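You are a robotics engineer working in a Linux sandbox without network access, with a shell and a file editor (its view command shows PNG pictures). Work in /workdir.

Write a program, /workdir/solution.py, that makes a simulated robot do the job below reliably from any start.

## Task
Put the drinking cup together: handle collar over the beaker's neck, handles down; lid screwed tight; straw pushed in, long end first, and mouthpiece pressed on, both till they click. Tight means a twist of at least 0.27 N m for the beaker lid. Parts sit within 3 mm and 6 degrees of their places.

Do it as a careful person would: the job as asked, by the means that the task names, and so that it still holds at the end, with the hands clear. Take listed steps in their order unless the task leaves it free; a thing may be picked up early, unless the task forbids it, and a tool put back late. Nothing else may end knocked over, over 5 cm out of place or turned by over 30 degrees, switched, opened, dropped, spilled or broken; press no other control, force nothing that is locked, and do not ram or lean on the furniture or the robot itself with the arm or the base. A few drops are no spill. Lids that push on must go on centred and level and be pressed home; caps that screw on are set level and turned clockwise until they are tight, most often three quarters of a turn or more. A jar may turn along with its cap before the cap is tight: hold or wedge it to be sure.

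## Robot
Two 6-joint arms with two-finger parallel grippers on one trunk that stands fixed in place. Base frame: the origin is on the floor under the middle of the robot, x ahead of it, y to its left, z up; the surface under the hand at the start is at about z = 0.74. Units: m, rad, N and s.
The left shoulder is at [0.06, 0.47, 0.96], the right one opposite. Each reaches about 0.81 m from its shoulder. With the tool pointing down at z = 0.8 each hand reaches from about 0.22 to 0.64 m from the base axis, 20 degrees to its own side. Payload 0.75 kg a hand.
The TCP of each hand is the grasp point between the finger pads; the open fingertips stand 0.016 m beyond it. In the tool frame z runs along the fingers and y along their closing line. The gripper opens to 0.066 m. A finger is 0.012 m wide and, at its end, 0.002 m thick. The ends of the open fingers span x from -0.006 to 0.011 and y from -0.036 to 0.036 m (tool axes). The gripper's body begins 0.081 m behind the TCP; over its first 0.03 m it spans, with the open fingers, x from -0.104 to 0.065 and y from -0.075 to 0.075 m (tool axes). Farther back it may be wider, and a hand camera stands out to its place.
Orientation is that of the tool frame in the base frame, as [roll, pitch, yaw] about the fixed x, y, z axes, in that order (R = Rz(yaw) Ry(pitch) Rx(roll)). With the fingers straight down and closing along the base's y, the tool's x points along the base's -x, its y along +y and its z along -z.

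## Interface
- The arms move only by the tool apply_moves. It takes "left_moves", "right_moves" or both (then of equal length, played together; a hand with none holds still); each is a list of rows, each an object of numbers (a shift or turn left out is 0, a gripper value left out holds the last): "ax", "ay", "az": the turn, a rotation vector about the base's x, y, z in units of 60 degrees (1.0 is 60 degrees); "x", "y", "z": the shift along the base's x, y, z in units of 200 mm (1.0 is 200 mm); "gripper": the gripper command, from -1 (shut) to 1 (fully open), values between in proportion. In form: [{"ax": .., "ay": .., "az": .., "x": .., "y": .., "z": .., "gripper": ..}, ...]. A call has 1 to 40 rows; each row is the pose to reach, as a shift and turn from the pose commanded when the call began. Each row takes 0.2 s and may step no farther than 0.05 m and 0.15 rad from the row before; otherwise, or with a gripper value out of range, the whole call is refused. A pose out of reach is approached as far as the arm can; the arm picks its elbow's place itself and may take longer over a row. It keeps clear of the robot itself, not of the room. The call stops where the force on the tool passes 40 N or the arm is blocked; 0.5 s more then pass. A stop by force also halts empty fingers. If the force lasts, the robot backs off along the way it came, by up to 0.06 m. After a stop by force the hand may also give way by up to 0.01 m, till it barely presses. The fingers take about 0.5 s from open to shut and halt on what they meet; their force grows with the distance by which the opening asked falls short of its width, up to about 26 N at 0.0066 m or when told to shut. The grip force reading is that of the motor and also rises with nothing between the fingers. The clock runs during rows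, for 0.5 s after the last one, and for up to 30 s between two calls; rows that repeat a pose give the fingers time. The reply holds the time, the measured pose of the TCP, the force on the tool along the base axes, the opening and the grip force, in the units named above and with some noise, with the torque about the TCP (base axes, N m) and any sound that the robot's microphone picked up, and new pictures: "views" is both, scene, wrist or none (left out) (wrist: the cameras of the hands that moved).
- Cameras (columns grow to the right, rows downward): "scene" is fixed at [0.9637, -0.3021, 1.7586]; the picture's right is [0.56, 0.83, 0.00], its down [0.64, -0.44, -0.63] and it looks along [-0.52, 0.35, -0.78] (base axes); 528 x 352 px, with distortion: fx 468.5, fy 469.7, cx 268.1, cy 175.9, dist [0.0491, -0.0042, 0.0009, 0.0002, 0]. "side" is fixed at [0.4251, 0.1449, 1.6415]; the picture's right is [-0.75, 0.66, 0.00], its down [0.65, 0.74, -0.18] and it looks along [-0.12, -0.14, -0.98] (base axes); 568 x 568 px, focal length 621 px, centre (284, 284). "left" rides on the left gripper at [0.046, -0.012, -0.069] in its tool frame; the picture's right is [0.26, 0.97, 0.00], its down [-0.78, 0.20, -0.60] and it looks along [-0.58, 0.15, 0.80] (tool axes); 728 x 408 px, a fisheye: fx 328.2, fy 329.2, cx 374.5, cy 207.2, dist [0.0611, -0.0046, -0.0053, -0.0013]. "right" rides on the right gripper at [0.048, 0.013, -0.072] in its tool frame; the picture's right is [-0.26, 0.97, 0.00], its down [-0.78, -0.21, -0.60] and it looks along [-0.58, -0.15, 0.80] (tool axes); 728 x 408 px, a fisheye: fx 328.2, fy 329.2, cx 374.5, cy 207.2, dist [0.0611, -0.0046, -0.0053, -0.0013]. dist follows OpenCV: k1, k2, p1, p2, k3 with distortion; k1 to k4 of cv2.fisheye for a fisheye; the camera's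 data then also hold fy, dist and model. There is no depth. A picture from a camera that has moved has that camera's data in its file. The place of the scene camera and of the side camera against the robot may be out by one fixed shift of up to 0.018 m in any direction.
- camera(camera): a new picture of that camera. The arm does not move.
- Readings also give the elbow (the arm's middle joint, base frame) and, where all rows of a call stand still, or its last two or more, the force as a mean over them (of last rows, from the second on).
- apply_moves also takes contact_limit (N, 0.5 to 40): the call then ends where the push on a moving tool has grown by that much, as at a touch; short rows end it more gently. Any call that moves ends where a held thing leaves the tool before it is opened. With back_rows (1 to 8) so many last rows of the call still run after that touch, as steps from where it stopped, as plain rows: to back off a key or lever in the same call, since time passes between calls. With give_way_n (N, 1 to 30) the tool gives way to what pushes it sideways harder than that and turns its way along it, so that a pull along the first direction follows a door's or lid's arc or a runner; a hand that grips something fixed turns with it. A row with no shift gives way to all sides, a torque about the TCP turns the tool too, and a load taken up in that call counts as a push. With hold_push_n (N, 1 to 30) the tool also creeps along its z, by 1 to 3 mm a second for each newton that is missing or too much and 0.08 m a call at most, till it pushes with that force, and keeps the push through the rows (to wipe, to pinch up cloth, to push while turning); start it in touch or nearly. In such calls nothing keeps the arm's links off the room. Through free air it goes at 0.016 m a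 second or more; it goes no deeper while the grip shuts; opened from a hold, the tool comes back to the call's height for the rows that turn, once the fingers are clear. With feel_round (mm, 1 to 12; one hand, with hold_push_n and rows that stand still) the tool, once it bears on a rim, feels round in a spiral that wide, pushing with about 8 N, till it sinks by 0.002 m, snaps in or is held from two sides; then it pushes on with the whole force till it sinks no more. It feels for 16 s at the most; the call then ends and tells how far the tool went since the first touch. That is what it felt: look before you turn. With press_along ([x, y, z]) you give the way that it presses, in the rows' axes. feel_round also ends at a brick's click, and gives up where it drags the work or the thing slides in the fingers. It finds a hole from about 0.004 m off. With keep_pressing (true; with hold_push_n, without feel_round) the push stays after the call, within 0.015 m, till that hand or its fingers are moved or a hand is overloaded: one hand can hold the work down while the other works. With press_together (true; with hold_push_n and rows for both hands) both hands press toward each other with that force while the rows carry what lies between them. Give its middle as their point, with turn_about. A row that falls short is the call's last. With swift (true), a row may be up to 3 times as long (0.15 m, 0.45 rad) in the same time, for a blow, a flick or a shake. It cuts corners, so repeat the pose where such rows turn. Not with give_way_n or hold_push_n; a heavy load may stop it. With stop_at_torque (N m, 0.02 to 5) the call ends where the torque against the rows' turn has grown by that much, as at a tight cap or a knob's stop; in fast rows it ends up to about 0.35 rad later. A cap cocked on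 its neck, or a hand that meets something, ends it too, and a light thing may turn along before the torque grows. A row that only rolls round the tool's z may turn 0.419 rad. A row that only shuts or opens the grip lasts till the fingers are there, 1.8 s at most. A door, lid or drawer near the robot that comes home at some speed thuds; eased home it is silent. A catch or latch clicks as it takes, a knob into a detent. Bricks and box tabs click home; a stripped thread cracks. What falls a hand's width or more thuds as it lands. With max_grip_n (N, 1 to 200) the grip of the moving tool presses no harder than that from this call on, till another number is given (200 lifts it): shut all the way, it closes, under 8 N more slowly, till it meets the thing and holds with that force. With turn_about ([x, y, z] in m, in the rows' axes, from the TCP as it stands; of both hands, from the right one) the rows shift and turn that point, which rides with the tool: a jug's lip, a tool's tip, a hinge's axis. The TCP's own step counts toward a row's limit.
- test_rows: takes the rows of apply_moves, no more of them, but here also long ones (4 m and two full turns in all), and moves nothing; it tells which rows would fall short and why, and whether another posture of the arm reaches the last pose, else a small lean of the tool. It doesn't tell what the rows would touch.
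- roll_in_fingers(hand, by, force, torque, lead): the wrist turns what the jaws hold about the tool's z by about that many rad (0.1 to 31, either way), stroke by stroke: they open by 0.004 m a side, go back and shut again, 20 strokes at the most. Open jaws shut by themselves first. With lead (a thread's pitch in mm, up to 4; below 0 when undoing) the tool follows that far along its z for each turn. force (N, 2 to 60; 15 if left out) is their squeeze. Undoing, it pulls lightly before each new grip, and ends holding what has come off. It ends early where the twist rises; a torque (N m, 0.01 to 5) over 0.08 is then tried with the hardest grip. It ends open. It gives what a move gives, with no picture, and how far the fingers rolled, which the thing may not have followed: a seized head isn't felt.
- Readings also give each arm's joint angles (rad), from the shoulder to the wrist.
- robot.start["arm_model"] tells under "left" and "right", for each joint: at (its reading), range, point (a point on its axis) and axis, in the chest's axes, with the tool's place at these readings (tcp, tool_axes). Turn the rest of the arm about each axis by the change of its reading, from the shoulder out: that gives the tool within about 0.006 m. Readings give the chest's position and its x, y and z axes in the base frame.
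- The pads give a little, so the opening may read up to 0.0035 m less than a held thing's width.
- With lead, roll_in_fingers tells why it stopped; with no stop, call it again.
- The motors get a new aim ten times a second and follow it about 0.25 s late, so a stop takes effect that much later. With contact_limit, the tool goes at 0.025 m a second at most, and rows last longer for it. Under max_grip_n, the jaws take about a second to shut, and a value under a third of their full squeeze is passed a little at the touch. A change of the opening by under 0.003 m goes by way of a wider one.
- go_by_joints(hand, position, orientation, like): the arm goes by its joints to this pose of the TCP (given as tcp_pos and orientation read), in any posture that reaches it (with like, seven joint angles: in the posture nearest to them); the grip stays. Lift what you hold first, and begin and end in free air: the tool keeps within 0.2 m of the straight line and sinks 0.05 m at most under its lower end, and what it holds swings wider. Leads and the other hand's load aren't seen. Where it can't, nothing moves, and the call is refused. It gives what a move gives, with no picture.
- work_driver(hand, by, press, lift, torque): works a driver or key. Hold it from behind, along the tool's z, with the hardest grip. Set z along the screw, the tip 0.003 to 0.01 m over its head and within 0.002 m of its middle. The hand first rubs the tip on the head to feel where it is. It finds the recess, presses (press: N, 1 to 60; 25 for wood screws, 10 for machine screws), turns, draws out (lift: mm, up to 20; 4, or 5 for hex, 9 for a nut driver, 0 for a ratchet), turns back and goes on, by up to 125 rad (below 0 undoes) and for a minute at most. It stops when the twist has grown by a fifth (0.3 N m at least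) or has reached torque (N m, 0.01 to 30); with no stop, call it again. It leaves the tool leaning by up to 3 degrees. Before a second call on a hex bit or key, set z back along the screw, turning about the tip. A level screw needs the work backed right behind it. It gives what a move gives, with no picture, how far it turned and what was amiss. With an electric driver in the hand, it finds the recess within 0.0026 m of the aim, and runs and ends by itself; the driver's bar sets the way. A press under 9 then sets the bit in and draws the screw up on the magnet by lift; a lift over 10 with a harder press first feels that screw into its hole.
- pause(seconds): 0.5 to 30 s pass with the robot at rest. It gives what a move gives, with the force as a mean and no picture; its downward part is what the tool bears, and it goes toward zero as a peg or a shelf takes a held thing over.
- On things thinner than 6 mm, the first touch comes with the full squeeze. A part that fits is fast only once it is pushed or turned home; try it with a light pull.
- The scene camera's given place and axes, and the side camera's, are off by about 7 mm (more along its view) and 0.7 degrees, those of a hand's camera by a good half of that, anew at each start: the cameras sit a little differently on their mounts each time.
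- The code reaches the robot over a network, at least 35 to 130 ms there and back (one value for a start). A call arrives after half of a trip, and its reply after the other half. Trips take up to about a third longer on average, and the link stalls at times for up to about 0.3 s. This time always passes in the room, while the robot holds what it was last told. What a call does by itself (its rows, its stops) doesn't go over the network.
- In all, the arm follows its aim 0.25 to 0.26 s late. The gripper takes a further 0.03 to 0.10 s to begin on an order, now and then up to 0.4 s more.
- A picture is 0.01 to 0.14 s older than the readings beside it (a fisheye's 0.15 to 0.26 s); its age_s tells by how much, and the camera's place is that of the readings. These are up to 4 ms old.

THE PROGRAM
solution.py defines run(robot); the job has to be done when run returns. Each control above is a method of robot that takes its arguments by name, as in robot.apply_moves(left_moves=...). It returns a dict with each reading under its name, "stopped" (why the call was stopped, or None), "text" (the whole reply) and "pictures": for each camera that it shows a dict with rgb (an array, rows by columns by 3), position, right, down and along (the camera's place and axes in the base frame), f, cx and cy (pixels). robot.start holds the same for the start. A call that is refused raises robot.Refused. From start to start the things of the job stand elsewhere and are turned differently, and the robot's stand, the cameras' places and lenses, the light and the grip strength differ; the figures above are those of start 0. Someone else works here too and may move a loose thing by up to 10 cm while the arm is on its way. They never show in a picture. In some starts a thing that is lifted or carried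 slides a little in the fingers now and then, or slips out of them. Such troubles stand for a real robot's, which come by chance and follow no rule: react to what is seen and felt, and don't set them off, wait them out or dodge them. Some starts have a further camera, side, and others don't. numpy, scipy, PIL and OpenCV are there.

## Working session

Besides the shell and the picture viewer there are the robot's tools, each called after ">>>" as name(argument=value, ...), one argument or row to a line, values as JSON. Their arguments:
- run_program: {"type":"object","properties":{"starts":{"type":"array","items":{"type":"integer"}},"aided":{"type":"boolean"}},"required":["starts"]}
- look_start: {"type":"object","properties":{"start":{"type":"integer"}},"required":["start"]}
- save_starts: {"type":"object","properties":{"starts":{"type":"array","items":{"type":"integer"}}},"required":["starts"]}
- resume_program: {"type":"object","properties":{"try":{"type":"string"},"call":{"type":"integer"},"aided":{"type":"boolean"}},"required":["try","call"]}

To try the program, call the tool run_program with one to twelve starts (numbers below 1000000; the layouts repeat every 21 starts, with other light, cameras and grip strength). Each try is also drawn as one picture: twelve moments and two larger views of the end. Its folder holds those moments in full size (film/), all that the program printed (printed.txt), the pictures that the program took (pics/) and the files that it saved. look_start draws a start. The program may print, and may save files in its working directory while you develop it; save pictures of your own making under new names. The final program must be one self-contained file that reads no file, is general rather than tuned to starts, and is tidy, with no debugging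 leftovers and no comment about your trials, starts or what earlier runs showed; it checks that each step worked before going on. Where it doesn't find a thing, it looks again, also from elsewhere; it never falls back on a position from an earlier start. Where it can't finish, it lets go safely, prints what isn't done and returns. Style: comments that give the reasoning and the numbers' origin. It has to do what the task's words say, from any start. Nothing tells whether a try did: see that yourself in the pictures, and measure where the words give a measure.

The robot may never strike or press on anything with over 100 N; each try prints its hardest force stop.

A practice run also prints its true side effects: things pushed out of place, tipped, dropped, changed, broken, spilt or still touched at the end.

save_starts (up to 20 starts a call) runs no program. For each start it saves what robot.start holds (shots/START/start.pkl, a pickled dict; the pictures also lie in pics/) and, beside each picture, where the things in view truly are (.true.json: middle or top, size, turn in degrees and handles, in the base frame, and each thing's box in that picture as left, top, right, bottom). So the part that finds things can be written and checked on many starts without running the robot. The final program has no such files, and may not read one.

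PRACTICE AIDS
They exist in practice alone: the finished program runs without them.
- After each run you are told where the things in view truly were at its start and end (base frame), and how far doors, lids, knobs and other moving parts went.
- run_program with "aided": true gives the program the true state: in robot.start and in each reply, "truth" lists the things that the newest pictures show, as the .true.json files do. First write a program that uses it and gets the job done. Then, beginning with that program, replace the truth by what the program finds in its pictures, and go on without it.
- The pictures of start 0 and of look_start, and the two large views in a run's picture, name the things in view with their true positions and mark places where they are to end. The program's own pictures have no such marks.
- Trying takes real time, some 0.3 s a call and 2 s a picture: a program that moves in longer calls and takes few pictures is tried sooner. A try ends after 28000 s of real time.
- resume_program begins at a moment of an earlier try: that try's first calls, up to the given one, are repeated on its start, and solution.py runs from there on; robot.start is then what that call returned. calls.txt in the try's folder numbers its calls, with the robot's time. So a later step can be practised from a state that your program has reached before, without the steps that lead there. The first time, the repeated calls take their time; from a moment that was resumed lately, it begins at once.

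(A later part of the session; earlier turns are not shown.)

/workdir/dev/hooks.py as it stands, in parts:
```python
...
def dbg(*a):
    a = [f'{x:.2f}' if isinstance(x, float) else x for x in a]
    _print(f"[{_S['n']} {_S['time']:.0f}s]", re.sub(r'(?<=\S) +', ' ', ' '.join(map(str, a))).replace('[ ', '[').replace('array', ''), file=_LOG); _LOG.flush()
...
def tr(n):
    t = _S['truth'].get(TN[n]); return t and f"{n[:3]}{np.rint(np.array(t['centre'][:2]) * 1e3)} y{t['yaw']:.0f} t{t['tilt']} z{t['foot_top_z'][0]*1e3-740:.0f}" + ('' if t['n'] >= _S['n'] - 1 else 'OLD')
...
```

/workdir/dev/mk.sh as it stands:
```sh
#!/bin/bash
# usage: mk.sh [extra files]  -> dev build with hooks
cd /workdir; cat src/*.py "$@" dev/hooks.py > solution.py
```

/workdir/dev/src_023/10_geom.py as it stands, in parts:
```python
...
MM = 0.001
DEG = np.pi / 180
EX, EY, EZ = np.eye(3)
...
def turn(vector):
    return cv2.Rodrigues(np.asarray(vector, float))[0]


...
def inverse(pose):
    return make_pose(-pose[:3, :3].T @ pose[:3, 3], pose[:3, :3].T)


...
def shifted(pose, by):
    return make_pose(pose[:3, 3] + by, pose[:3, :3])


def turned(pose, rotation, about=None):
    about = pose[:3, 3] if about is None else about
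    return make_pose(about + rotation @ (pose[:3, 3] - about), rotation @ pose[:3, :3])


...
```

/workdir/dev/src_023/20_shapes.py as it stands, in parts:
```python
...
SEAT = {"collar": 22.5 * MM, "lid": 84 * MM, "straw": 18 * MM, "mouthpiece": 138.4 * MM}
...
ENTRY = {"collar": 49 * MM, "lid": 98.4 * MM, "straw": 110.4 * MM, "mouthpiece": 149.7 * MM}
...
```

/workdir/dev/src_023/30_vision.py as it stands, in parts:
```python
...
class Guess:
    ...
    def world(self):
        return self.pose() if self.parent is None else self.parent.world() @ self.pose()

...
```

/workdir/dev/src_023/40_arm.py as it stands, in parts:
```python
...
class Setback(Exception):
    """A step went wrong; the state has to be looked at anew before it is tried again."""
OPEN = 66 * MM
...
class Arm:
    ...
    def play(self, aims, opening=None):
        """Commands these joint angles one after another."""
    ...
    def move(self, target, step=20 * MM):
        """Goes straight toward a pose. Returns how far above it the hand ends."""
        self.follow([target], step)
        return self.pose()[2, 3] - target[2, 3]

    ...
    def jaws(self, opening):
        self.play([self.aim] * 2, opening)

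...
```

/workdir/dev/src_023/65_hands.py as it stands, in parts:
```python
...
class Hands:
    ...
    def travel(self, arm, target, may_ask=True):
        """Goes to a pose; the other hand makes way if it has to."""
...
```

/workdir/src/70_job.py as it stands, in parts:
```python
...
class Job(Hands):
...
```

View /workdir/runs/026_start2112/film.png

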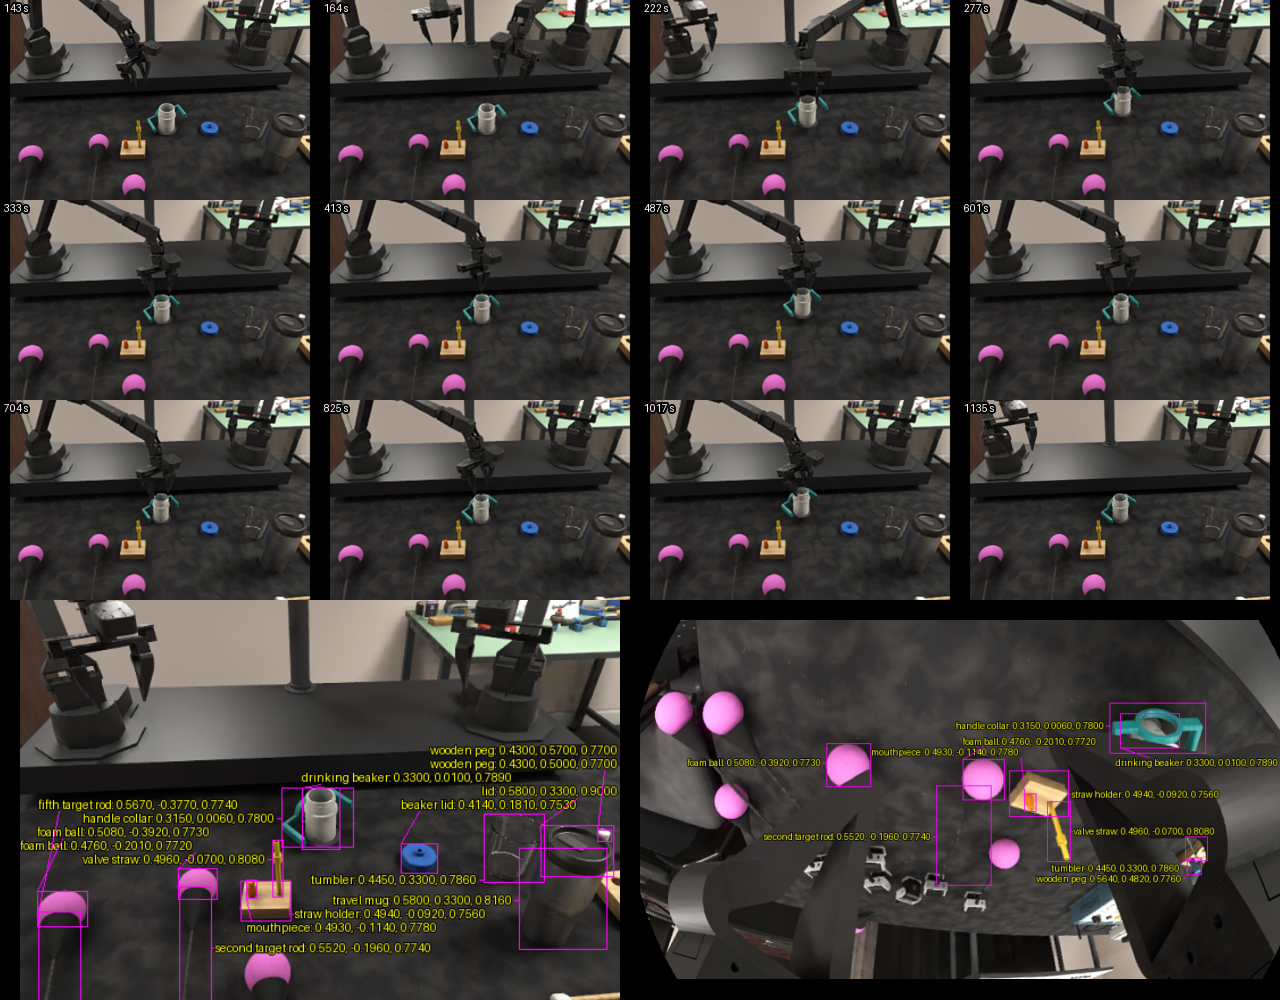

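```bash
cd /workdir && cp dev/src_023/*.py src/ && cat > dev/drop2.py <<'EOF'
# ---- practice only: lets go of parts over the cup ----
DROPS = {'collar': 4, 'lid': 2, 'straw': 1, 'mouthpiece': 1}
_fit = Job.fit
_rng = []
def _fit2(self, name, arm, goal):
    global MOST_STEPS, MOST_SETBACKS
    if not _rng: _rng.append(np.random.default_rng(int(abs(sum(self.robot.start['left_tcp_pos'])) * 1e4)))
    rng = _rng[0]
    if DROPS[name]:
        DROPS[name] -= 1
        above = shifted(goal @ inverse(self.world.poses[name]), (ENTRY[name] - SEAT[name] + 20 * MM) * EZ)
        self.travel(arm, above)
        a = rng.uniform(0, 7); r = rng.uniform(4, 30) * MM * (1 if name in ('collar', 'lid') else .5)
        try: arm.move(shifted(turned(above, turn(rng.normal(0, 5 * DEG, 3) * [1, 1, 0])), [r * np.cos(a), r * np.sin(a), .004]))
        except Setback: pass
        dbg('PRINT DROP', name, r * 1e3)
        arm.play([arm.aim], min(arm.gap + .005, OPEN)); arm.jaws(0)
        raise Setback('dropped')
    _fit(self, name, arm, goal)
Job.fit = _fit2
MOST_STEPS, MOST_SETBACKS = 90, 22
_handle = Job.handle
_stuck = [0]
def _handle2(self, name, to_cup):
    try: _handle(self, name, to_cup); _stuck[0] = 0
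    except Setback as e:
        _stuck[0] += 'no hand can take' in str(e)
        if _stuck[0] == 2: dbg('PRINT STUCK', name, tr(name), tr('beaker')); Job.undone = lambda self: []
        raise
Job.handle = _handle2
EOF
dev/mk.sh dev/drop2.py
```

```text
(no output)
```

>>> run_program(
  starts=[0,1,2,3,4,5,6,7],
  aided=true,
)

```text
start 0: the program ran to its end; ended at 996 s after 617 calls; force stops 0; side effects: none; picture: runs/027_start0/film.png
truly, at the start (base frame, m): drinking beaker middle [0.392, 0.052, 0.789], turned -74.0 degrees; handle collar middle [0.559, 0.17, 0.771], turned -169.0 degrees; beaker lid middle [0.4, 0.181, 0.753], turned -23.0 degrees; valve straw middle [0.468, -0.081, 0.808], turned -61.0 degrees; mouthpiece middle [0.49, -0.119, 0.778], turned -61.0 degrees; foam ball middle [0.476, -0.201, 0.772], turned -87.0 degrees; straw holder middle [0.479, -0.1, 0.756], turned -61.0 degrees; second target rod middle [0.552, -0.196, 0.774], turned to -0.0 degrees (shut 0.0, open 8.0); lid middle [0.58, 0.33, 0.9], turned -60.0 degrees; tumbler middle [0.445, 0.33, 0.786], turned -90.0 degrees; travel mug middle [0.58, 0.33, 0.816], turned -60.0 degrees; foam ball middle [0.641, -0.087, 0.772], turned -83.0 degrees; foam ball middle [0.508, -0.392, 0.773], turned -75.0 degrees; fifth target rod middle [0.567, -0.377, 0.774], turned to 0.0 degrees (shut 0.0, open 8.0); first target rod middle [0.701, -0.08, 0.774], turned to -0.0 degrees (shut 0.0, open 8.0)
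truly, at the end (base frame, m): drinking beaker middle [0.394, 0.062, 0.789], turned -62.0 degrees; handle collar middle [0.394, 0.062, 0.793], turned -96.0 degrees; beaker lid middle [0.394, 0.062, 0.837], turned 36.0 degrees; valve straw middle [0.394, 0.062, 0.824], turned -129.0 degrees; mouthpiece middle [0.394, 0.062, 0.893], turned -53.0 degrees; tumbler middle [0.445, 0.33, 0.786], turned -90.0 degrees; lid middle [0.58, 0.33, 0.9], turned -60.0 degrees; foam ball middle [0.476, -0.201, 0.772], turned -87.0 degrees; foam ball middle [0.508, -0.392, 0.773], turned -75.0 degrees; wooden peg middle [0.43, 0.5, 0.77], turned -90.0 degrees; travel mug middle [0.58, 0.33, 0.816], turned -60.0 degrees; second target rod middle [0.552, -0.196, 0.774], turned to -0.0 degrees (shut 0.0, open 8.0); fifth target rod middle [0.567, -0.377, 0.774], turned to 0.0 degrees (shut 0.0, open 8.0); straw holder middle [0.478, -0.101, 0.756], turned -62.0 degrees; wooden peg middle [0.43, 0.57, 0.77], turned -90.0 degrees; wooden peg middle [0.564, 0.482, 0.776], turned -90.0 degrees
truly, parts that move: second target rod turns from 0 (shut) to 8 (open) degrees: -0 at the start, -0 to -0 on the way, -0 at the end; fifth target rod turns from 0 (shut) to 8 (open) degrees: 0 at the start, 0 to 0 on the way, 0 at the end; first target rod turns from 0 (shut) to 8 (open) degrees: -0 at the start, -0 to -0 on the way, -0 at the end; seventh target button slides from 0 (shut) to 3 (open) mm: -0 at the start, -0 to -0 on the way, -0 at the end; fourth target rod turns from 0 (shut) to 8 (open) degrees: 0 at the start, 0 to 0 on the way, 0 at the end; second servo bracket turns from -1 (shut) to 90 (open) degrees: -1.2 at the start, -1.2 to -1.2 on the way, -1.2 at the end; fifth servo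 bracket turns from -1 (shut) to 90 (open) degrees: -1.4 at the start, -1.4 to -1.4 on the way, -1.4 at the end

start 1: the program ran to its end; ended at 203 s after 104 calls; force stops 0; side effects: none; picture: runs/027_start1/film.png
truly, at the start (base frame, m): drinking beaker middle [0.394, -0.024, 0.789], turned 155.0 degrees; handle collar middle [0.527, 0.006, 0.771], turned 115.0 degrees; beaker lid middle [0.385, 0.087, 0.753], turned 100.0 degrees; valve straw middle [0.375, -0.126, 0.808], turned -110.0 degrees; mouthpiece middle [0.36, -0.168, 0.778], turned -110.0 degrees; straw holder middle [0.367, -0.147, 0.756], turned -110.0 degrees; tumbler middle [0.445, 0.23, 0.786], turned -90.0 degrees; foam ball middle [0.476, -0.301, 0.772], turned -87.0 degrees; lid middle [0.58, 0.23, 0.9], turned -60.0 degrees; second target rod middle [0.552, -0.296, 0.774], turned to -0.0 degrees (shut 0.0, open 8.0); travel mug middle [0.58, 0.23, 0.816], turned -60.0 degrees; foam ball middle [0.641, -0.187, 0.772], turned -83.0 degrees; wooden peg middle [0.43, 0.4, 0.77], turned -90.0 degrees; first target rod middle [0.701, -0.18, 0.774], turned to -0.0 degrees (shut 0.0, open 8.0); foam ball middle [0.508, -0.492, 0.773], turned -75.0 degrees; wooden peg middle [0.564, 0.382, 0.776], turned -90.0 degrees
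truly, at the end (base frame, m): drinking beaker middle [0.394, -0.024, 0.789], turned 155.0 degrees; handle collar middle [0.395, -0.061, 0.765], turned 136.0 degrees; beaker lid middle [0.385, 0.087, 0.753], turned 100.0 degrees; valve straw middle [0.375, -0.126, 0.808], turned -110.0 degrees; mouthpiece middle [0.36, -0.168, 0.778], turned -110.0 degrees; tumbler middle [0.445, 0.23, 0.786], turned -90.0 degrees; wooden peg middle [0.43, 0.4, 0.77], turned -90.0 degrees; foam ball middle [0.476, -0.301, 0.772], turned -87.0 degrees; straw holder middle [0.367, -0.147, 0.756], turned -110.0 degrees; lid middle [0.58, 0.23, 0.9], turned -60.0 degrees; wooden peg middle [0.43, 0.47, 0.77], turned -90.0 degrees; second target rod middle [0.552, -0.296, 0.774], turned to -0.0 degrees (shut 0.0, open 8.0); travel mug middle [0.58, 0.23, 0.816], turned -60.0 degrees; wooden peg middle [0.564, 0.382, 0.776], turned -90.0 degrees; foam ball middle [0.508, -0.492, 0.773], turned -75.0 degrees; peg board middle [0.54, 0.43, 0.753], turned -90.0 degrees
truly, parts that move: second target rod turns from 0 (shut) to 8 (open) degrees: -0 at the start, -0 to -0 on the way, -0 at the end; first target rod turns from 0 (shut) to 8 (open) degrees: -0 at the start, -0 to -0 on the way, -0 at the end; fifth target rod turns from 0 (shut) to 8 (open) degrees: 0 at the start, 0 to 0 on the way, 0 at the end; seventh target button slides from 0 (shut) to 3 (open) mm: -0 at the start, -0 to -0 on the way, -0 at the end

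start 2: the program ran to its end; ended at 1602 s after 745 calls; force stops 0; side effects: none; picture: runs/027_start2/film.png
truly, at the start (base frame, m): drinking beaker middle [0.395, 0.142, 0.789], turned 115.0 degrees; handle collar middle [0.672, 0.159, 0.771], turned 153.0 degrees; beaker lid middle [0.516, 0.18, 0.753], turned 102.0 degrees; valve straw middle [0.429, 0.038, 0.808], turned -59.0 degrees; mouthpiece middle [0.451, 0.0, 0.778], turned -59.0 degrees; lid middle [0.63, 0.38, 0.9], turned -60.0 degrees; straw holder middle [0.44, 0.019, 0.756], turned -59.0 degrees; tumbler middle [0.495, 0.38, 0.786], turned -90.0 degrees; foam ball middle [0.526, -0.151, 0.772], turned -87.0 degrees; travel mug middle [0.63, 0.38, 0.816], turned -60.0 degrees; second target rod middle [0.602, -0.146, 0.774], turned to -0.0 degrees (shut 0.0, open 8.0); wooden peg middle [0.48, 0.55, 0.77], turned -90.0 degrees; wooden peg middle [0.614, 0.532, 0.776], turned -90.0 degrees; foam ball middle [0.691, -0.037, 0.772], turned -83.0 degrees; wooden peg middle [0.48, 0.62, 0.77], turned -90.0 degrees; wooden peg middle [0.614, 0.58, 0.776], turned -90.0 degrees
truly, at the end (base frame, m): drinking beaker middle [0.329, 0.105, 0.775], turned -130.0 degrees; handle collar middle [0.332, 0.102, 0.775], turned -143.0 degrees; beaker lid middle [0.358, 0.067, 0.773], turned -143.0 degrees; valve straw middle [0.305, -0.078, 0.746], turned 120.0 degrees; mouthpiece middle [0.451, 0.001, 0.778], turned -59.0 degrees; tumbler middle [0.495, 0.38, 0.786], turned -90.0 degrees; lid middle [0.63, 0.38, 0.9], turned -60.0 degrees; foam ball middle [0.558, -0.342, 0.773], turned -75.0 degrees; foam ball middle [0.526, -0.151, 0.772], turned -87.0 degrees; wooden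 peg middle [0.48, 0.55, 0.77], turned -90.0 degrees; travel mug middle [0.63, 0.38, 0.816], turned -60.0 degrees; fifth target rod middle [0.617, -0.327, 0.774], turned to 0.0 degrees (shut 0.0, open 8.0); foam ball middle [0.515, -0.538, 0.77], turned -53.0 degrees; straw holder middle [0.44, 0.019, 0.756], turned -59.0 degrees; second target rod middle [0.602, -0.146, 0.774], turned to -0.0 degrees (shut 0.0, open 8.0); fourth target rod middle [0.597, -0.477, 0.772], turned to 0.0 degrees (shut 0.0, open 8.0)
truly, parts that move: second target rod turns from 0 (shut) to 8 (open) degrees: -0 at the start, -0 to -0 on the way, -0 at the end; first target rod turns from 0 (shut) to 8 (open) degrees: -0 at the start, -0 to -0 on the way, -0 at the end; fifth target rod turns from 0 (shut) to 8 (open) degrees: 0 at the start, 0 to 0 on the way, 0 at the end; fourth target rod turns from 0 (shut) to 8 (open) degrees: 0 at the start, 0 to 0 on the way, 0 at the end; seventh target button slides from 0 (shut) to 3 (open) mm: -0 at the start, -0 to -0 on the way, -0 at the end; sixth target button slides from 0 (shut) to 3 (open) mm: -0 at the start, -0 to -0 on the way, -0 at the end; sixth target rod turns from 0 (shut) to 8 (open) degrees: 0 at the start, 0 to 0 on the way, 0 at the end; second servo bracket turns from -1 (shut) to 90 (open) degrees: -1.2 at the start, -1.2 to -1.2 on the way, -1.2 at the end
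CRASH RecursionError: maximum recursion depth exceeded
CRASH RecursionError: maximum recursion depth exceeded
CRASH RecursionError: maximum recursion depth exceeded
CRASH RecursionError: maximum recursion depth exceeded
CRASH RecursionError: maximum recursion depth exceeded
CRASH RecursionError: maximum recursion depth exceeded
CRASH RecursionError: maximum recursion depth exceeded
CRASH RecursionError: maximum recursion depth exceeded
CRASH RecursionError: maximum recursion depth exceeded
CRASH RecursionError: maximum recursion depth exceeded

start 3: the program ran to its end; ended at 1374 s after 860 calls; force stops 1, the hardest at 40 N; side effects: none; picture: runs/027_start3/film.png
truly, at the start (base frame, m): drinking beaker middle [0.391, 0.117, 0.789], turned -51.0 degrees; handle collar middle [0.623, 0.131, 0.771], turned 121.0 degrees; beaker lid middle [0.494, 0.182, 0.753], turned 92.0 degrees; valve straw middle [0.347, 0.006, 0.808], turned -76.0 degrees; mouthpiece middle [0.358, -0.036, 0.778], turned -76.0 degrees; straw holder middle [0.353, -0.015, 0.756], turned -76.0 degrees; lid middle [0.58, 0.33, 0.9], turned -60.0 degrees; foam ball middle [0.476, -0.201, 0.772], turned -87.0 degrees; tumbler middle [0.445, 0.33, 0.786], turned -90.0 degrees; second target rod middle [0.552, -0.196, 0.774], turned to -0.0 degrees (shut 0.0, open 8.0); travel mug middle [0.58, 0.33, 0.816], turned -60.0 degrees; foam ball middle [0.641, -0.087, 0.772], turned -83.0 degrees; wooden peg middle [0.43, 0.5, 0.77], turned -90.0 degrees; wooden peg middle [0.564, 0.482, 0.776], turned -90.0 degrees; foam ball middle [0.508, -0.392, 0.773], turned -75.0 degrees; first target rod middle [0.701, -0.08, 0.774], turned to -0.0 degrees (shut 0.0, open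 8.0)
truly, at the end (base frame, m): drinking beaker middle [0.37, 0.148, 0.789], turned -98.0 degrees; handle collar middle [0.37, 0.148, 0.793], turned -122.0 degrees; beaker lid middle [0.37, 0.148, 0.837], turned -55.0 degrees; valve straw middle [0.37, 0.148, 0.824], turned 17.0 degrees; mouthpiece middle [0.37, 0.148, 0.893], turned -159.0 degrees; tumbler middle [0.445, 0.33, 0.786], turned -90.0 degrees; lid middle [0.58, 0.33, 0.9], turned -60.0 degrees; foam ball middle [0.476, -0.201, 0.772], turned -87.0 degrees; foam ball middle [0.508, -0.392, 0.773], turned -75.0 degrees; wooden peg middle [0.43, 0.5, 0.77], turned -90.0 degrees; travel mug middle [0.58, 0.33, 0.816], turned -60.0 degrees; second target rod middle [0.552, -0.196, 0.774], turned to -0.0 degrees (shut 0.0, open 8.0); fifth target rod middle [0.567, -0.377, 0.774], turned to 0.0 degrees (shut 0.0, open 8.0); wooden peg middle [0.43, 0.57, 0.77], turned -90.0 degrees; straw holder middle [0.352, -0.015, 0.756], turned -76.0 degrees; wooden peg middle [0.564, 0.482, 0.776], turned -90.0 degrees
truly, parts that move: second target rod turns from 0 (shut) to 8 (open) degrees: -0 at the start, -0 to -0 on the way, -0 at the end; first target rod turns from 0 (shut) to 8 (open) degrees: -0 at the start, -0 to -0 on the way, -0 at the end; fifth target rod turns from 0 (shut) to 8 (open) degrees: 0 at the start, 0 to 0 on the way, 0 at the end; fourth target rod turns from 0 (shut) to 8 (open) degrees: 0 at the start, 0 to 0 on the way, 0 at the end; seventh target button slides from 0 (shut) to 3 (open) mm: -0 at the start, -0 to -0 on the way, -0 at the end; sixth target button slides from 0 (shut) to 3 (open) mm: -0 at the start, -0 to -0 on the way, -0 at the end; second servo bracket turns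 from -1 (shut) to 90 (open) degrees: -1.2 at the start, -1.2 to -1.2 on the way, -1.2 at the end; first servo bracket turns from -2 (shut) to 90 (open) degrees: -1.6 at the start, -1.6 to -1.6 on the way, -1.6 at the end

start 4: the program ran to its end; ended at 1193 s after 762 calls; force stops 0; side effects: none; picture: runs/027_start4/film.png
truly, at the start (base frame, m): drinking beaker middle [0.424, 0.068, 0.789], turned 36.0 degrees; handle collar middle [0.579, 0.093, 0.771], turned -94.0 degrees; beaker lid middle [0.388, 0.232, 0.753], turned 62.0 degrees; valve straw middle [0.48, -0.082, 0.808], turned -91.0 degrees; mouthpiece middle [0.479, -0.126, 0.778], turned -91.0 degrees; straw holder middle [0.48, -0.104, 0.756], turned -91.0 degrees; foam ball middle [0.476, -0.201, 0.772], turned -87.0 degrees; second target rod middle [0.552, -0.196, 0.774], turned to -0.0 degrees (shut 0.0, open 8.0); foam ball middle [0.641, -0.087, 0.772], turned -83.0 degrees; lid middle [0.58, 0.33, 0.9], turned -60.0 degrees; tumbler middle [0.445, 0.33, 0.786], turned -90.0 degrees; foam ball middle [0.508, -0.392, 0.773], turned -75.0 degrees; first target rod middle [0.701, -0.08, 0.774], turned to -0.0 degrees (shut 0.0, open 8.0); travel mug middle [0.58, 0.33, 0.816], turned -60.0 degrees; fifth target rod middle [0.567, -0.377, 0.774], turned to 0.0 degrees (shut 0.0, open 8.0)
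truly, at the end (base frame, m): drinking beaker middle [0.42, 0.071, 0.789], turned 32.0 degrees; handle collar middle [0.421, 0.071, 0.793], turned -9.0 degrees; beaker lid middle [0.42, 0.071, 0.837], turned -42.0 degrees; valve straw middle [0.42, 0.071, 0.824], turned -155.0 degrees; mouthpiece middle [0.42, 0.071, 0.893], turned -82.0 degrees; tumbler middle [0.445, 0.33, 0.786], turned -90.0 degrees; lid middle [0.58, 0.33, 0.9], turned -60.0 degrees; foam ball middle [0.476, -0.201, 0.772], turned -87.0 degrees; foam ball middle [0.508, -0.392, 0.773], turned -75.0 degrees; wooden peg middle [0.43, 0.5, 0.77], turned -90.0 degrees; travel mug middle [0.58, 0.33, 0.816], turned -60.0 degrees; second target rod middle [0.552, -0.196, 0.774], turned to -0.0 degrees (shut 0.0, open 8.0); fifth target rod middle [0.567, -0.377, 0.774], turned to 0.0 degrees (shut 0.0, open 8.0); straw holder middle [0.48, -0.104, 0.756], turned -91.0 degrees; wooden peg middle [0.43, 0.57, 0.77], turned -90.0 degrees; wooden peg middle [0.564, 0.482, 0.776], turned -90.0 degrees
truly, parts that move: second target rod turns from 0 (shut) to 8 (open) degrees: -0 at the start, -0 to -0 on the way, -0 at the end; first target rod turns from 0 (shut) to 8 (open) degrees: -0 at the start, -0 to -0 on the way, -0 at the end; fifth target rod turns from 0 (shut) to 8 (open) degrees: 0 at the start, 0 to 0 on the way, 0 at the end; seventh target button slides from 0 (shut) to 3 (open) mm: -0 at the start, -0 to -0 on the way, -0 at the end; sixth target button slides from 0 (shut) to 3 (open) mm: -0 at the start, -0 to -0 on the way, -0 at the end; fourth target rod turns from 0 (shut) to 8 (open) degrees: 0 at the start, 0 to 0 on the way, 0 at the end; second servo bracket turns from -1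 (shut) to 90 (open) degrees: -1.2 at the start, -1.2 to -1.2 on the way, -1.2 at the end; fifth servo bracket turns from -1 (shut) to 90 (open) degrees: -1.4 at the start, -1.4 to -1.4 on the way, -1.4 at the end

start 5: the program ran to its end; ended at 1176 s after 686 calls; force stops 0; side effects: none; picture: runs/027_start5/film.png
truly, at the start (base frame, m): drinking beaker middle [0.352, -0.076, 0.789], turned 76.0 degrees; handle collar middle [0.6, 0.026, 0.771], turned -148.0 degrees; beaker lid middle [0.429, 0.132, 0.753], turned -67.0 degrees; valve straw middle [0.484, -0.127, 0.808], turned -83.0 degrees; mouthpiece middle [0.489, -0.171, 0.778], turned -83.0 degrees; foam ball middle [0.476, -0.301, 0.772], turned -87.0 degrees; second target rod middle [0.552, -0.296, 0.774], turned to -0.0 degrees (shut 0.0, open 8.0); straw holder middle [0.487, -0.149, 0.756], turned -83.0 degrees; foam ball middle [0.641, -0.187, 0.772], turned -83.0 degrees; foam ball middle [0.508, -0.492, 0.773], turned -75.0 degrees; fifth target rod middle [0.567, -0.477, 0.774], turned to 0.0 degrees (shut 0.0, open 8.0); tumbler middle [0.445, 0.23, 0.786], turned -90.0 degrees; first target rod middle [0.701, -0.18, 0.774], turned to -0.0 degrees (shut 0.0, open 8.0); lid middle [0.58, 0.23, 0.9], turned -60.0 degrees; travel mug middle [0.58, 0.23, 0.816], turned -60.0 degrees; fifth servo bracket middle [0.735, -0.434, 0.779], turned to -1.4 degrees (shut -1.0, open 90.0)
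truly, at the end (base frame, m): drinking beaker middle [0.35, -0.078, 0.789], turned 72.0 degrees; handle collar middle [0.35, -0.078, 0.793], turned 22.0 degrees; beaker lid middle [0.35, -0.077, 0.837], turned 127.0 degrees; valve straw middle [0.35, -0.078, 0.824], turned 143.0 degrees; mouthpiece middle [0.35, -0.077, 0.893], turned 172.0 degrees; tumbler middle [0.445, 0.23, 0.786], turned -90.0 degrees; wooden peg middle [0.43, 0.4, 0.77], turned -90.0 degrees; foam ball middle [0.476, -0.301, 0.772], turned -87.0 degrees; lid middle [0.58, 0.23, 0.9], turned -60.0 degrees; wooden peg middle [0.43, 0.47, 0.77], turned -90.0 degrees; second target rod middle [0.552, -0.296, 0.774], turned to -0.0 degrees (shut 0.0, open 8.0); travel mug middle [0.58, 0.23, 0.816], turned -60.0 degrees; straw holder middle [0.486, -0.15, 0.756], turned -84.0 degrees; wooden peg middle [0.564, 0.382, 0.776], turned -90.0 degrees; foam ball middle [0.508, -0.492, 0.773], turned -75.0 degrees; peg board middle [0.54, 0.43, 0.753], turned -90.0 degrees
truly, parts that move: second target rod turns from 0 (shut) to 8 (open) degrees: -0 at the start, -0 to -0 on the way, -0 at the end; fifth target rod turns from 0 (shut) to 8 (open) degrees: 0 at the start, 0 to 0 on the way, 0 at the end; first target rod turns from 0 (shut) to 8 (open) degrees: -0 at the start, -0 to -0 on the way, -0 at the end; fifth servo bracket turns from -1 (shut) to 90 (open) degrees: -1.4 at the start, -1.4 to -1.4 on the way, -1.4 at the end; fourth target rod turns from 0 (shut) to 8 (open) degrees: 0 at the start, 0 to 0 on the way, 0 at the end; second servo bracket turns from -1 (shut) to 90 (open) degrees: -1.2 at the start, -1.2 to -1.2 on the way, -1.2 at the end

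start 6: the program ran to its end; ended at 195 s after 104 calls; force stops 0; side effects: none; picture: runs/027_start6/film.png
truly, at the start (base frame, m): drinking beaker middle [0.392, 0.047, 0.789], turned -107.0 degrees; handle collar middle [0.679, 0.132, 0.771], turned -56.0 degrees; beaker lid middle [0.496, 0.123, 0.753], turned 170.0 degrees; valve straw middle [0.329, -0.037, 0.808], turned -102.0 degrees; mouthpiece middle [0.32, -0.08, 0.778], turned -102.0 degrees; straw holder middle [0.324, -0.058, 0.756], turned -102.0 degrees; foam ball middle [0.476, -0.201, 0.772], turned -87.0 degrees; lid middle [0.58, 0.33, 0.9], turned -60.0 degrees; tumbler middle [0.445, 0.33, 0.786], turned -90.0 degrees; second target rod middle [0.552, -0.196, 0.774], turned to -0.0 degrees (shut 0.0, open 8.0); travel mug middle [0.58, 0.33, 0.816], turned -60.0 degrees; foam ball middle [0.641, -0.087, 0.772], turned -83.0 degrees; wooden peg middle [0.43, 0.5, 0.77], turned -90.0 degrees; foam ball middle [0.508, -0.392, 0.773], turned -75.0 degrees; first target rod middle [0.701, -0.08, 0.774], turned to -0.0 degrees (shut 0.0, open 8.0); fifth target rod middle [0.567, -0.377, 0.774], turned to 0.0 degrees (shut 0.0, open 8.0)
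truly, at the end (base frame, m): drinking beaker middle [0.392, 0.047, 0.789], turned -107.0 degrees; handle collar middle [0.419, 0.05, 0.763], turned 108.0 degrees; beaker lid middle [0.496, 0.123, 0.753], turned 170.0 degrees; valve straw middle [0.329, -0.037, 0.808], turned -102.0 degrees; mouthpiece middle [0.32, -0.08, 0.778], turned -102.0 degrees; tumbler middle [0.445, 0.33, 0.786], turned -90.0 degrees; lid middle [0.58, 0.33, 0.9], turned -60.0 degrees; foam ball middle [0.476, -0.201, 0.772], turned -87.0 degrees; foam ball middle [0.508, -0.392, 0.773], turned -75.0 degrees; wooden peg middle [0.43, 0.5, 0.77], turned -90.0 degrees; travel mug middle [0.58, 0.33, 0.816], turned -60.0 degrees; straw holder middle [0.324, -0.058, 0.756], turned -102.0 degrees; second target rod middle [0.552, -0.196, 0.774], turned to -0.0 degrees (shut 0.0, open 8.0); fifth target rod middle [0.567, -0.377, 0.774], turned to 0.0 degrees (shut 0.0, open 8.0); wooden peg middle [0.43, 0.57, 0.77], turned -90.0 degrees; wooden peg middle [0.564, 0.482, 0.776], turned -90.0 degrees
truly, parts that move: second target rod turns from 0 (shut) to 8 (open) degrees: -0 at the start, -0 to -0 on the way, -0 at the end; first target rod turns from 0 (shut) to 8 (open) degrees: -0 at the start, -0 to -0 on the way, -0 at the end; fifth target rod turns from 0 (shut) to 8 (open) degrees: 0 at the start, 0 to 0 on the way, 0 at the end; fourth target rod turns from 0 (shut) to 8 (open) degrees: 0 at the start, 0 to 0 on the way, 0 at the end; seventh target button slides from 0 (shut) to 3 (open) mm: -0 at the start, -0 to -0 on the way, -0 at the end; sixth target button slides from 0 (shut) to 3 (open) mm: -0 at the start, -0 to -0 on the way, -0 at the end; speed dial turns from -40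 (shut) to 40 (open) degrees: 40 at the start, 40 to 40 on the way, 40 at the end; fifth target button slides from 0 (shut) to 3 (open) mm: -0 at the start, -0 to -0 on the way, -0 at the end

start 7: the program ran to its end; ended at 222 s after 125 calls; force stops 0; side effects: none; picture: runs/027_start7/film.png
truly, at the start (base frame, m): drinking beaker middle [0.428, 0.056, 0.789], turned 4.0 degrees; handle collar middle [0.587, 0.193, 0.771], turned -38.0 degrees; beaker lid middle [0.445, 0.17, 0.753], turned 11.0 degrees; valve straw middle [0.308, 0.017, 0.808], turned -69.0 degrees; mouthpiece middle [0.324, -0.024, 0.778], turned -69.0 degrees; straw holder middle [0.316, -0.003, 0.756], turned -69.0 degrees; lid middle [0.58, 0.33, 0.9], turned -60.0 degrees; tumbler middle [0.445, 0.33, 0.786], turned -90.0 degrees; foam ball middle [0.476, -0.201, 0.772], turned -87.0 degrees; travel mug middle [0.58, 0.33, 0.816], turned -60.0 degrees; second target rod middle [0.552, -0.196, 0.774], turned to -0.0 degrees (shut 0.0, open 8.0)
truly, at the end (base frame, m): drinking beaker middle [0.433, 0.048, 0.789], turned 7.0 degrees; handle collar middle [0.467, 0.049, 0.763], turned 100.0 degrees; beaker lid middle [0.445, 0.17, 0.753], turned 11.0 degrees; valve straw middle [0.308, 0.017, 0.808], turned -69.0 degrees; mouthpiece middle [0.324, -0.024, 0.778], turned -69.0 degrees; tumbler middle [0.445, 0.33, 0.786], turned -90.0 degrees; lid middle [0.58, 0.33, 0.9], turned -60.0 degrees; foam ball middle [0.476, -0.201, 0.772], turned -87.0 degrees; foam ball middle [0.508, -0.392, 0.773], turned -75.0 degrees; wooden peg middle [0.43, 0.5, 0.77], turned -90.0 degrees; travel mug middle [0.58, 0.33, 0.816], turned -60.0 degrees; second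 target rod middle [0.552, -0.196, 0.774], turned to -0.0 degrees (shut 0.0, open 8.0); fifth target rod middle [0.567, -0.377, 0.774], turned to 0.0 degrees (shut 0.0, open 8.0); wooden peg middle [0.43, 0.57, 0.77], turned -90.0 degrees; straw holder middle [0.316, -0.003, 0.756], turned -69.0 degrees; wooden peg middle [0.564, 0.482, 0.776], turned -90.0 degrees
truly, parts that move: second target rod turns from 0 (shut) to 8 (open) degrees: -0 at the start, -0 to -0 on the way, -0 at the end; first target rod turns from 0 (shut) to 8 (open) degrees: -0 at the start, -0 to -0 on the way, -0 at the end; fifth target rod turns from 0 (shut) to 8 (open) degrees: 0 at the start, 0 to 0 on the way, 0 at the end; fourth target rod turns from 0 (shut) to 8 (open) degrees: 0 at the start, 0 to 0 on the way, 0 at the end; sixth target button slides from 0 (shut) to 3 (open) mm: -0 at the start, -0 to -0 on the way, -0 at the end; speed dial turns from -40 (shut) to 40 (open) degrees: 40 at the start, 40 to 40 on the way, 40 at the end; fifth target button slides from 0 (shut) to 3 (open) mm: -0 at the start, -0 to -0 on the way, -0 at the end; seventh target button slides from 0 (shut) to 3 (open) mm: -0 at the start, -0 to -0 on the way, -0 at the end
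```

```bash
cd /workdir && cat dev/src_023/*.py > solution.py; for s in 0 1 2 3 4 5 6 7; do echo "== $s"; grep -E 'PRINT' runs/027_start$s/log.txt | grep -vE 'Setback: dropped|left the tool' | sed -E 's/PRINT //; s/Setback: //; s/ [0-9]+s\]/]/' | cut -c1-110 | uniq -f1 | head -36; done
```

```text
== 0
[35] DROP collar 6.29
[48] locate collar 3 ('new', 'beaker', 36, ([-4., 3., -1.])) col[392. 59.] y-168 t36 z22
[89] DROP collar 10.58
[103] locate collar 3 ('new', None, 180, ([-5., 6., -2.])) col[318. 104.] y-107 t180 z0
[147] DROP collar 9.04
[161] locate collar 3 ('new', None, 65, ([-3., 4., 0.])) col[395. 26.] y172 t65 z-21
[198] DROP collar 19.06
[238] DROP lid 25.00
[252] locate lid 3 ('new', None, 170, ([-10., 1., -0.])) lid[317. 40.] y-119 t156 z-12
[266] the lid isn't where it was
[275] locate lid 3 ('kept', None, 0, ([-4., 4., 0.])) lid[324. 66.] y-69 t0 z0
[290] DROP lid 18.48
[302] locate lid 3 ('new', None, 177, ([-2., 1., -8.])) lid[301. 49.] y-106 t166 z-1
[308] the lid isn't where it was
[320] locate lid 3 ('new', None, 180, ([-3., 5., 1.])) lid[301. 48.] y-106 t180 z0
[476] DROP straw 13.23
[489] locate straw 3 ('kept', None, 88, ([-4., 6., 0.])) str[549. 108.] y167 t88 z-2
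[551] DROP mouthpiece 4.82
[564] locate mouthpiece 3 ('new', None, 106, ([-3., 5., -1.])) mou[410. 151.] y-3 t100 z-3
[581] locate straw 3 ('kept', 'beaker', 1, ([-4., 5., 1.])) str[394. 62.] y-129 t0 z18
== 1
[25] the collar isn't where it was
[35] locate collar 3 ('new', None, 65, ([7., -2., -1.])) col[461. -13.] y115 t65 z-21
[74] DROP collar 22.07
[88] locate collar 3 ('new', None, 69, ([7., -1., -0.])) col[395. -61.] y136 t70 z-22
[88] no hand can take the collar as it lies
[99] locate collar 3 ('kept', None, 69, ([7., -1., -0.])) col[395. -61.] y136 t70 z-22
[99] STUCK collar col[395. -61.] y136 t70 z-22 bea[394. -24.] y155 t0 z0
[99] no hand can take the collar as it lies
== 2
[38] DROP collar 21.94
[51] locate collar 3 ('new', None, 65, ([-9., 3., -1.])) col[430. 249.] y-102 t65 z-21
[72] the left hand can't reach that far
[96] locate collar 3 ('new', None, 65, ([-7., 3., -1.])) col[317. -164.] y7 t65 z-21
[136] DROP collar 24.93
[149] locate collar 3 ('new', None, 180, ([-6., 0., -2.])) col[569. 138.] y-166 t180 z0
[173] locate collar 3 ('new', None, 180, ([-6., 0., -2.])) col[467. 99.] y-169 t180 z0
[177] the collar isn't where it was
[187] locate collar 3 ('kept', None, 180, ([-7., 1., -1.])) col[467. 98.] y-169 t180 z0
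[231] DROP collar 17.91
[245] locate collar 3 ('new', None, 65, ([-6., 1., -0.])) col[367. 184.] y27 t65 z-21
[286] DROP collar 24.58
[299] locate collar 3 ('new', None, 180, ([-7., 1., -2.])) col[377. 234.] y-159 t180 z0
[402] DROP lid 28.21
[415] locate lid 3 ('new', None, 155, ([-8., -0., 0.])) lid[381. 57.] y-129 t155 z-11
[461] DROP lid 10.94
[474] locate lid 3 ('kept', 'beaker', 20, ([-7., 1., 0.])) lid[375. 133.] y33 t21 z81
[600] DROP straw 11.43
[611] locate straw 3 ('kept', None, 88, ([-8., 1., 0.])) str[287. 154.] y-108 t88 z-2
[651] the cup isn't where it was
[661] locate beaker 3 ('new', None, 75, ([32., 285., 125.])) bea[329. 105.] y-130 t92 z-11
[667] locate lid 3 MISSING lid[358. 67.] y-143 t92 z-9
[674] locate lid 3 ('new', None, 90, ([-8., -0., 2.])) lid[358. 67.] y-143 t92 z-9
[680] locate collar 3 MISSING col[332. 102.] y-143 t92 z-13
[687] locate collar 3 ('new', None, 93, ([-8., 1., -1.])) col[332. 102.] y-143 t92 z-13
[701] the beaker isn't where it was
[709] locate beaker 3 MISSING bea[329. 105.] y-130 t92 z-11
[723] locate beaker 3 ('new', None, 66, ([532., 346., 15.])) bea[329. 105.] y-130 t92 z-11
[723] RecursionError: maximum recursion depth exceeded
[745] Not done: the collar isn't fitted.
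[745] Not done: the lid isn't fitted.
[745] Not done: the straw isn't fitted.
[745] Not done: the mouthpiece isn't fitted.
== 3
[25] the collar isn't where it was
[35] locate collar 3 ('new', None, 65, ([2., -0., -0.])) col[612. 98.] y113 t65 z-21
[76] DROP collar 5.64
[83] DROP collar 16.34
[96] locate collar 3 ('new', None, 65, ([-1., 1., 0.])) col[417. 86.] y17 t65 z-21
[186] DROP collar 23.35
[199] locate collar 3 ('new', None, 180, ([1., 1., -2.])) col[390. 175.] y-110 t180 z0
[243] DROP collar 23.42
[256] the collar isn't in the fingers as it was
[268] locate collar 3 ('new', None, 180, ([2., 0., -0.])) col[337. 373.] y78 t180 z0
[315] the cup isn't where it was
[436] DROP lid 27.70
[448] locate lid 3 ('new', None, 179, ([-1., -1., 2.])) lid[369. 275.] y170 t180 z-3
[458] the left hand fell short: stopped in row 1 (left hand): the force on the tool passed its limit at 40 N (
[525] DROP lid 9.28
[539] locate lid 3 ('kept', 'beaker', 20, ([-2., 2., -1.])) lid[306. 187.] y160 t21 z79
[659] DROP straw 12.43
[670] locate straw 3 ('kept', None, 88, ([0., 2., 0.])) str[261. 315.] y-37 t88 z-5
[752] DROP mouthpiece 7.58
[765] locate mouthpiece 3 ('new', None, 99, ([-1., 0., -0.])) mou[239. 164.] y-58 t100 z-5
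== 4
[38] DROP collar 15.05
[51] locate collar 3 ('new', None, 71, ([3., 1., -1.])) col[401. 67.] y-109 t71 z-20
[92] DROP collar 21.21
[105] locate collar 3 ('new', None, 180, ([4., 1., -2.])) col[349. 19.] y-41 t180 z0
[109] the collar isn't where it was
[118] locate collar 3 ('kept', None, 180, ([10., -6., -2.])) col[317. 63.] y-39 t180 z0
[155] DROP collar 21.61
[168] locate collar 3 ('new', None, 45, ([9., -8., -0.])) col[437. 84.] y-130 t45 z0
[184] DROP collar 13.56
[197] locate collar 3 ('new', None, 180, ([9., -8., -2.])) col[347. 149.] y-92 t180 z0
[278] DROP lid 18.18
[291] locate lid 3 MISSING lid[377. -20.] y-125 t180 z-3
[299] locate lid 3 ('new', None, 180, ([6., -7., 2.])) lid[377. -20.] y-125 t180 z-3
[346] DROP lid 21.17
[360] locate lid 3 ('new', None, 18, ([6., -7., 1.])) lid[456. 67.] y140 t18 z79
[508] DROP straw 13.51
[521] locate straw 3 ('new', None, 21, ([7., -7., 0.])) str[426. 49.] y-122 t21 z102
[575] DROP mouthpiece 6.21
[588] locate mouthpiece 3 ('new', None, 94, ([8., -7., -0.])) mou[447. 69.] y90 t93 z99
[672] the left hand can't reach that far
[681] the left hand fell short: out of reach
== 5
[38] DROP collar 20.41
[51] locate collar 3 ('new', 'beaker', 46, ([3., 1., -1.])) col[332. -79.] y178 t46 z-3
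[66] DROP collar 20.14
[79] locate collar 3 ('new', None, 65, ([4., 1., -0.])) col[331. -93.] y124 t65 z-21
[117] DROP collar 22.74
[130] locate collar 3 ('new', None, 180, ([5., 1., -1.])) col[291. -241.] y-112 t180 z0
[168] DROP collar 21.09
[183] locate collar 3 ('new', None, 65, ([2., 1., -1.])) col[330. -61.] y44 t65 z-21
[250] the lid isn't where it was
[260] locate lid 3 ('kept', None, 0, ([3., -0., 0.])) lid[380. 47.] y-75 t0 z0
[274] DROP lid 13.39
[287] locate lid 3 ('new', None, 172, ([0., 10., -3.])) lid[277. -20.] y154 t156 z-12
[292] the lid isn't where it was
[302] locate lid 3 ('new', None, 166, ([2., 3., 3.])) lid[275. -12.] y151 t175 z-1
[304] the lid isn't where it was
[314] locate lid 3 ('new', None, 157, ([2., -4., 6.])) lid[274. -10.] y151 t169 z-10
[317] the lid isn't where it was
[328] locate lid 3 ('new', None, 167, ([-1., 6., -4.])) lid[276. -17.] y153 t160 z-7
[332] the lid isn't where it was
[342] locate lid 3 ('new', None, 158, ([2., -6., 1.])) lid[273. -8.] y153 t156 z-12
[345] the lid isn't where it was
[355] locate lid 3 ('new', None, 170, ([-0., 2., -6.])) lid[275. -13.] y152 t163 z-5
[367] the lid isn't where it was
[378] locate lid 3 ('kept', None, 0, ([-0., 1., 0.])) lid[270. -43.] y-16 t0 z0
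[394] DROP lid 12.06
[408] locate lid 3 ('kept', 'beaker', 0, ([1., 1., -0.])) lid[351. -76.] y-44 t0 z89
[497] DROP straw 4.80
[509] locate straw 3 MISSING str[432. -93.] y-105 t131 z-3
[517] locate straw 3 ('new', None, 131, ([0., 3., 1.])) str[432. -93.] y-105 t131 z-3
[616] DROP mouthpiece 3.88
[628] locate mouthpiece 3 MISSING mou[435. -36.] y44 t100 z-4
[641] locate mouthpiece 3 ('new', None, 100, ([1., 1., -0.])) mou[435. -36.] y44 t100 z-4
== 6
[25] the collar isn't where it was
[35] locate collar 3 ('kept', None, 0, ([1., -4., -0.])) col[697. 199.] y-54 t0 z0
[77] DROP collar 15.49
[90] locate collar 3 ('new', None, 65, ([-2., -0., -1.])) col[419. 50.] y108 t65 z-21
[90] no hand can take the collar as it lies
[100] locate collar 3 ('kept', None, 65, ([-2., -0., 0.])) col[419. 50.] y108 t65 z-21
[100] STUCK collar col[419. 50.] y108 t65 z-21 bea[392. 47.] y-107 t0 z0
[100] no hand can take the collar as it lies
== 7
[36] DROP collar 26.85
[43] DROP collar 21.02
[56] locate collar 3 ('new', None, 70, ([-5., -5., 0.])) col[437. 81.] y45 t70 z-22
[96] DROP collar 10.76
[109] locate collar 3 ('new', None, 64, ([-8., -5., 1.])) col[467. 49.] y100 t65 z-21
[109] no hand can take the collar as it lies
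[120] locate collar 3 ('kept', None, 65, ([-8., -5., 1.])) col[467. 49.] y100 t65 z-21
[120] STUCK collar col[467. 49.] y100 t65 z-21 bea[433. 48.] y7 t0 z0
[120] no hand can take the collar as it lies
```

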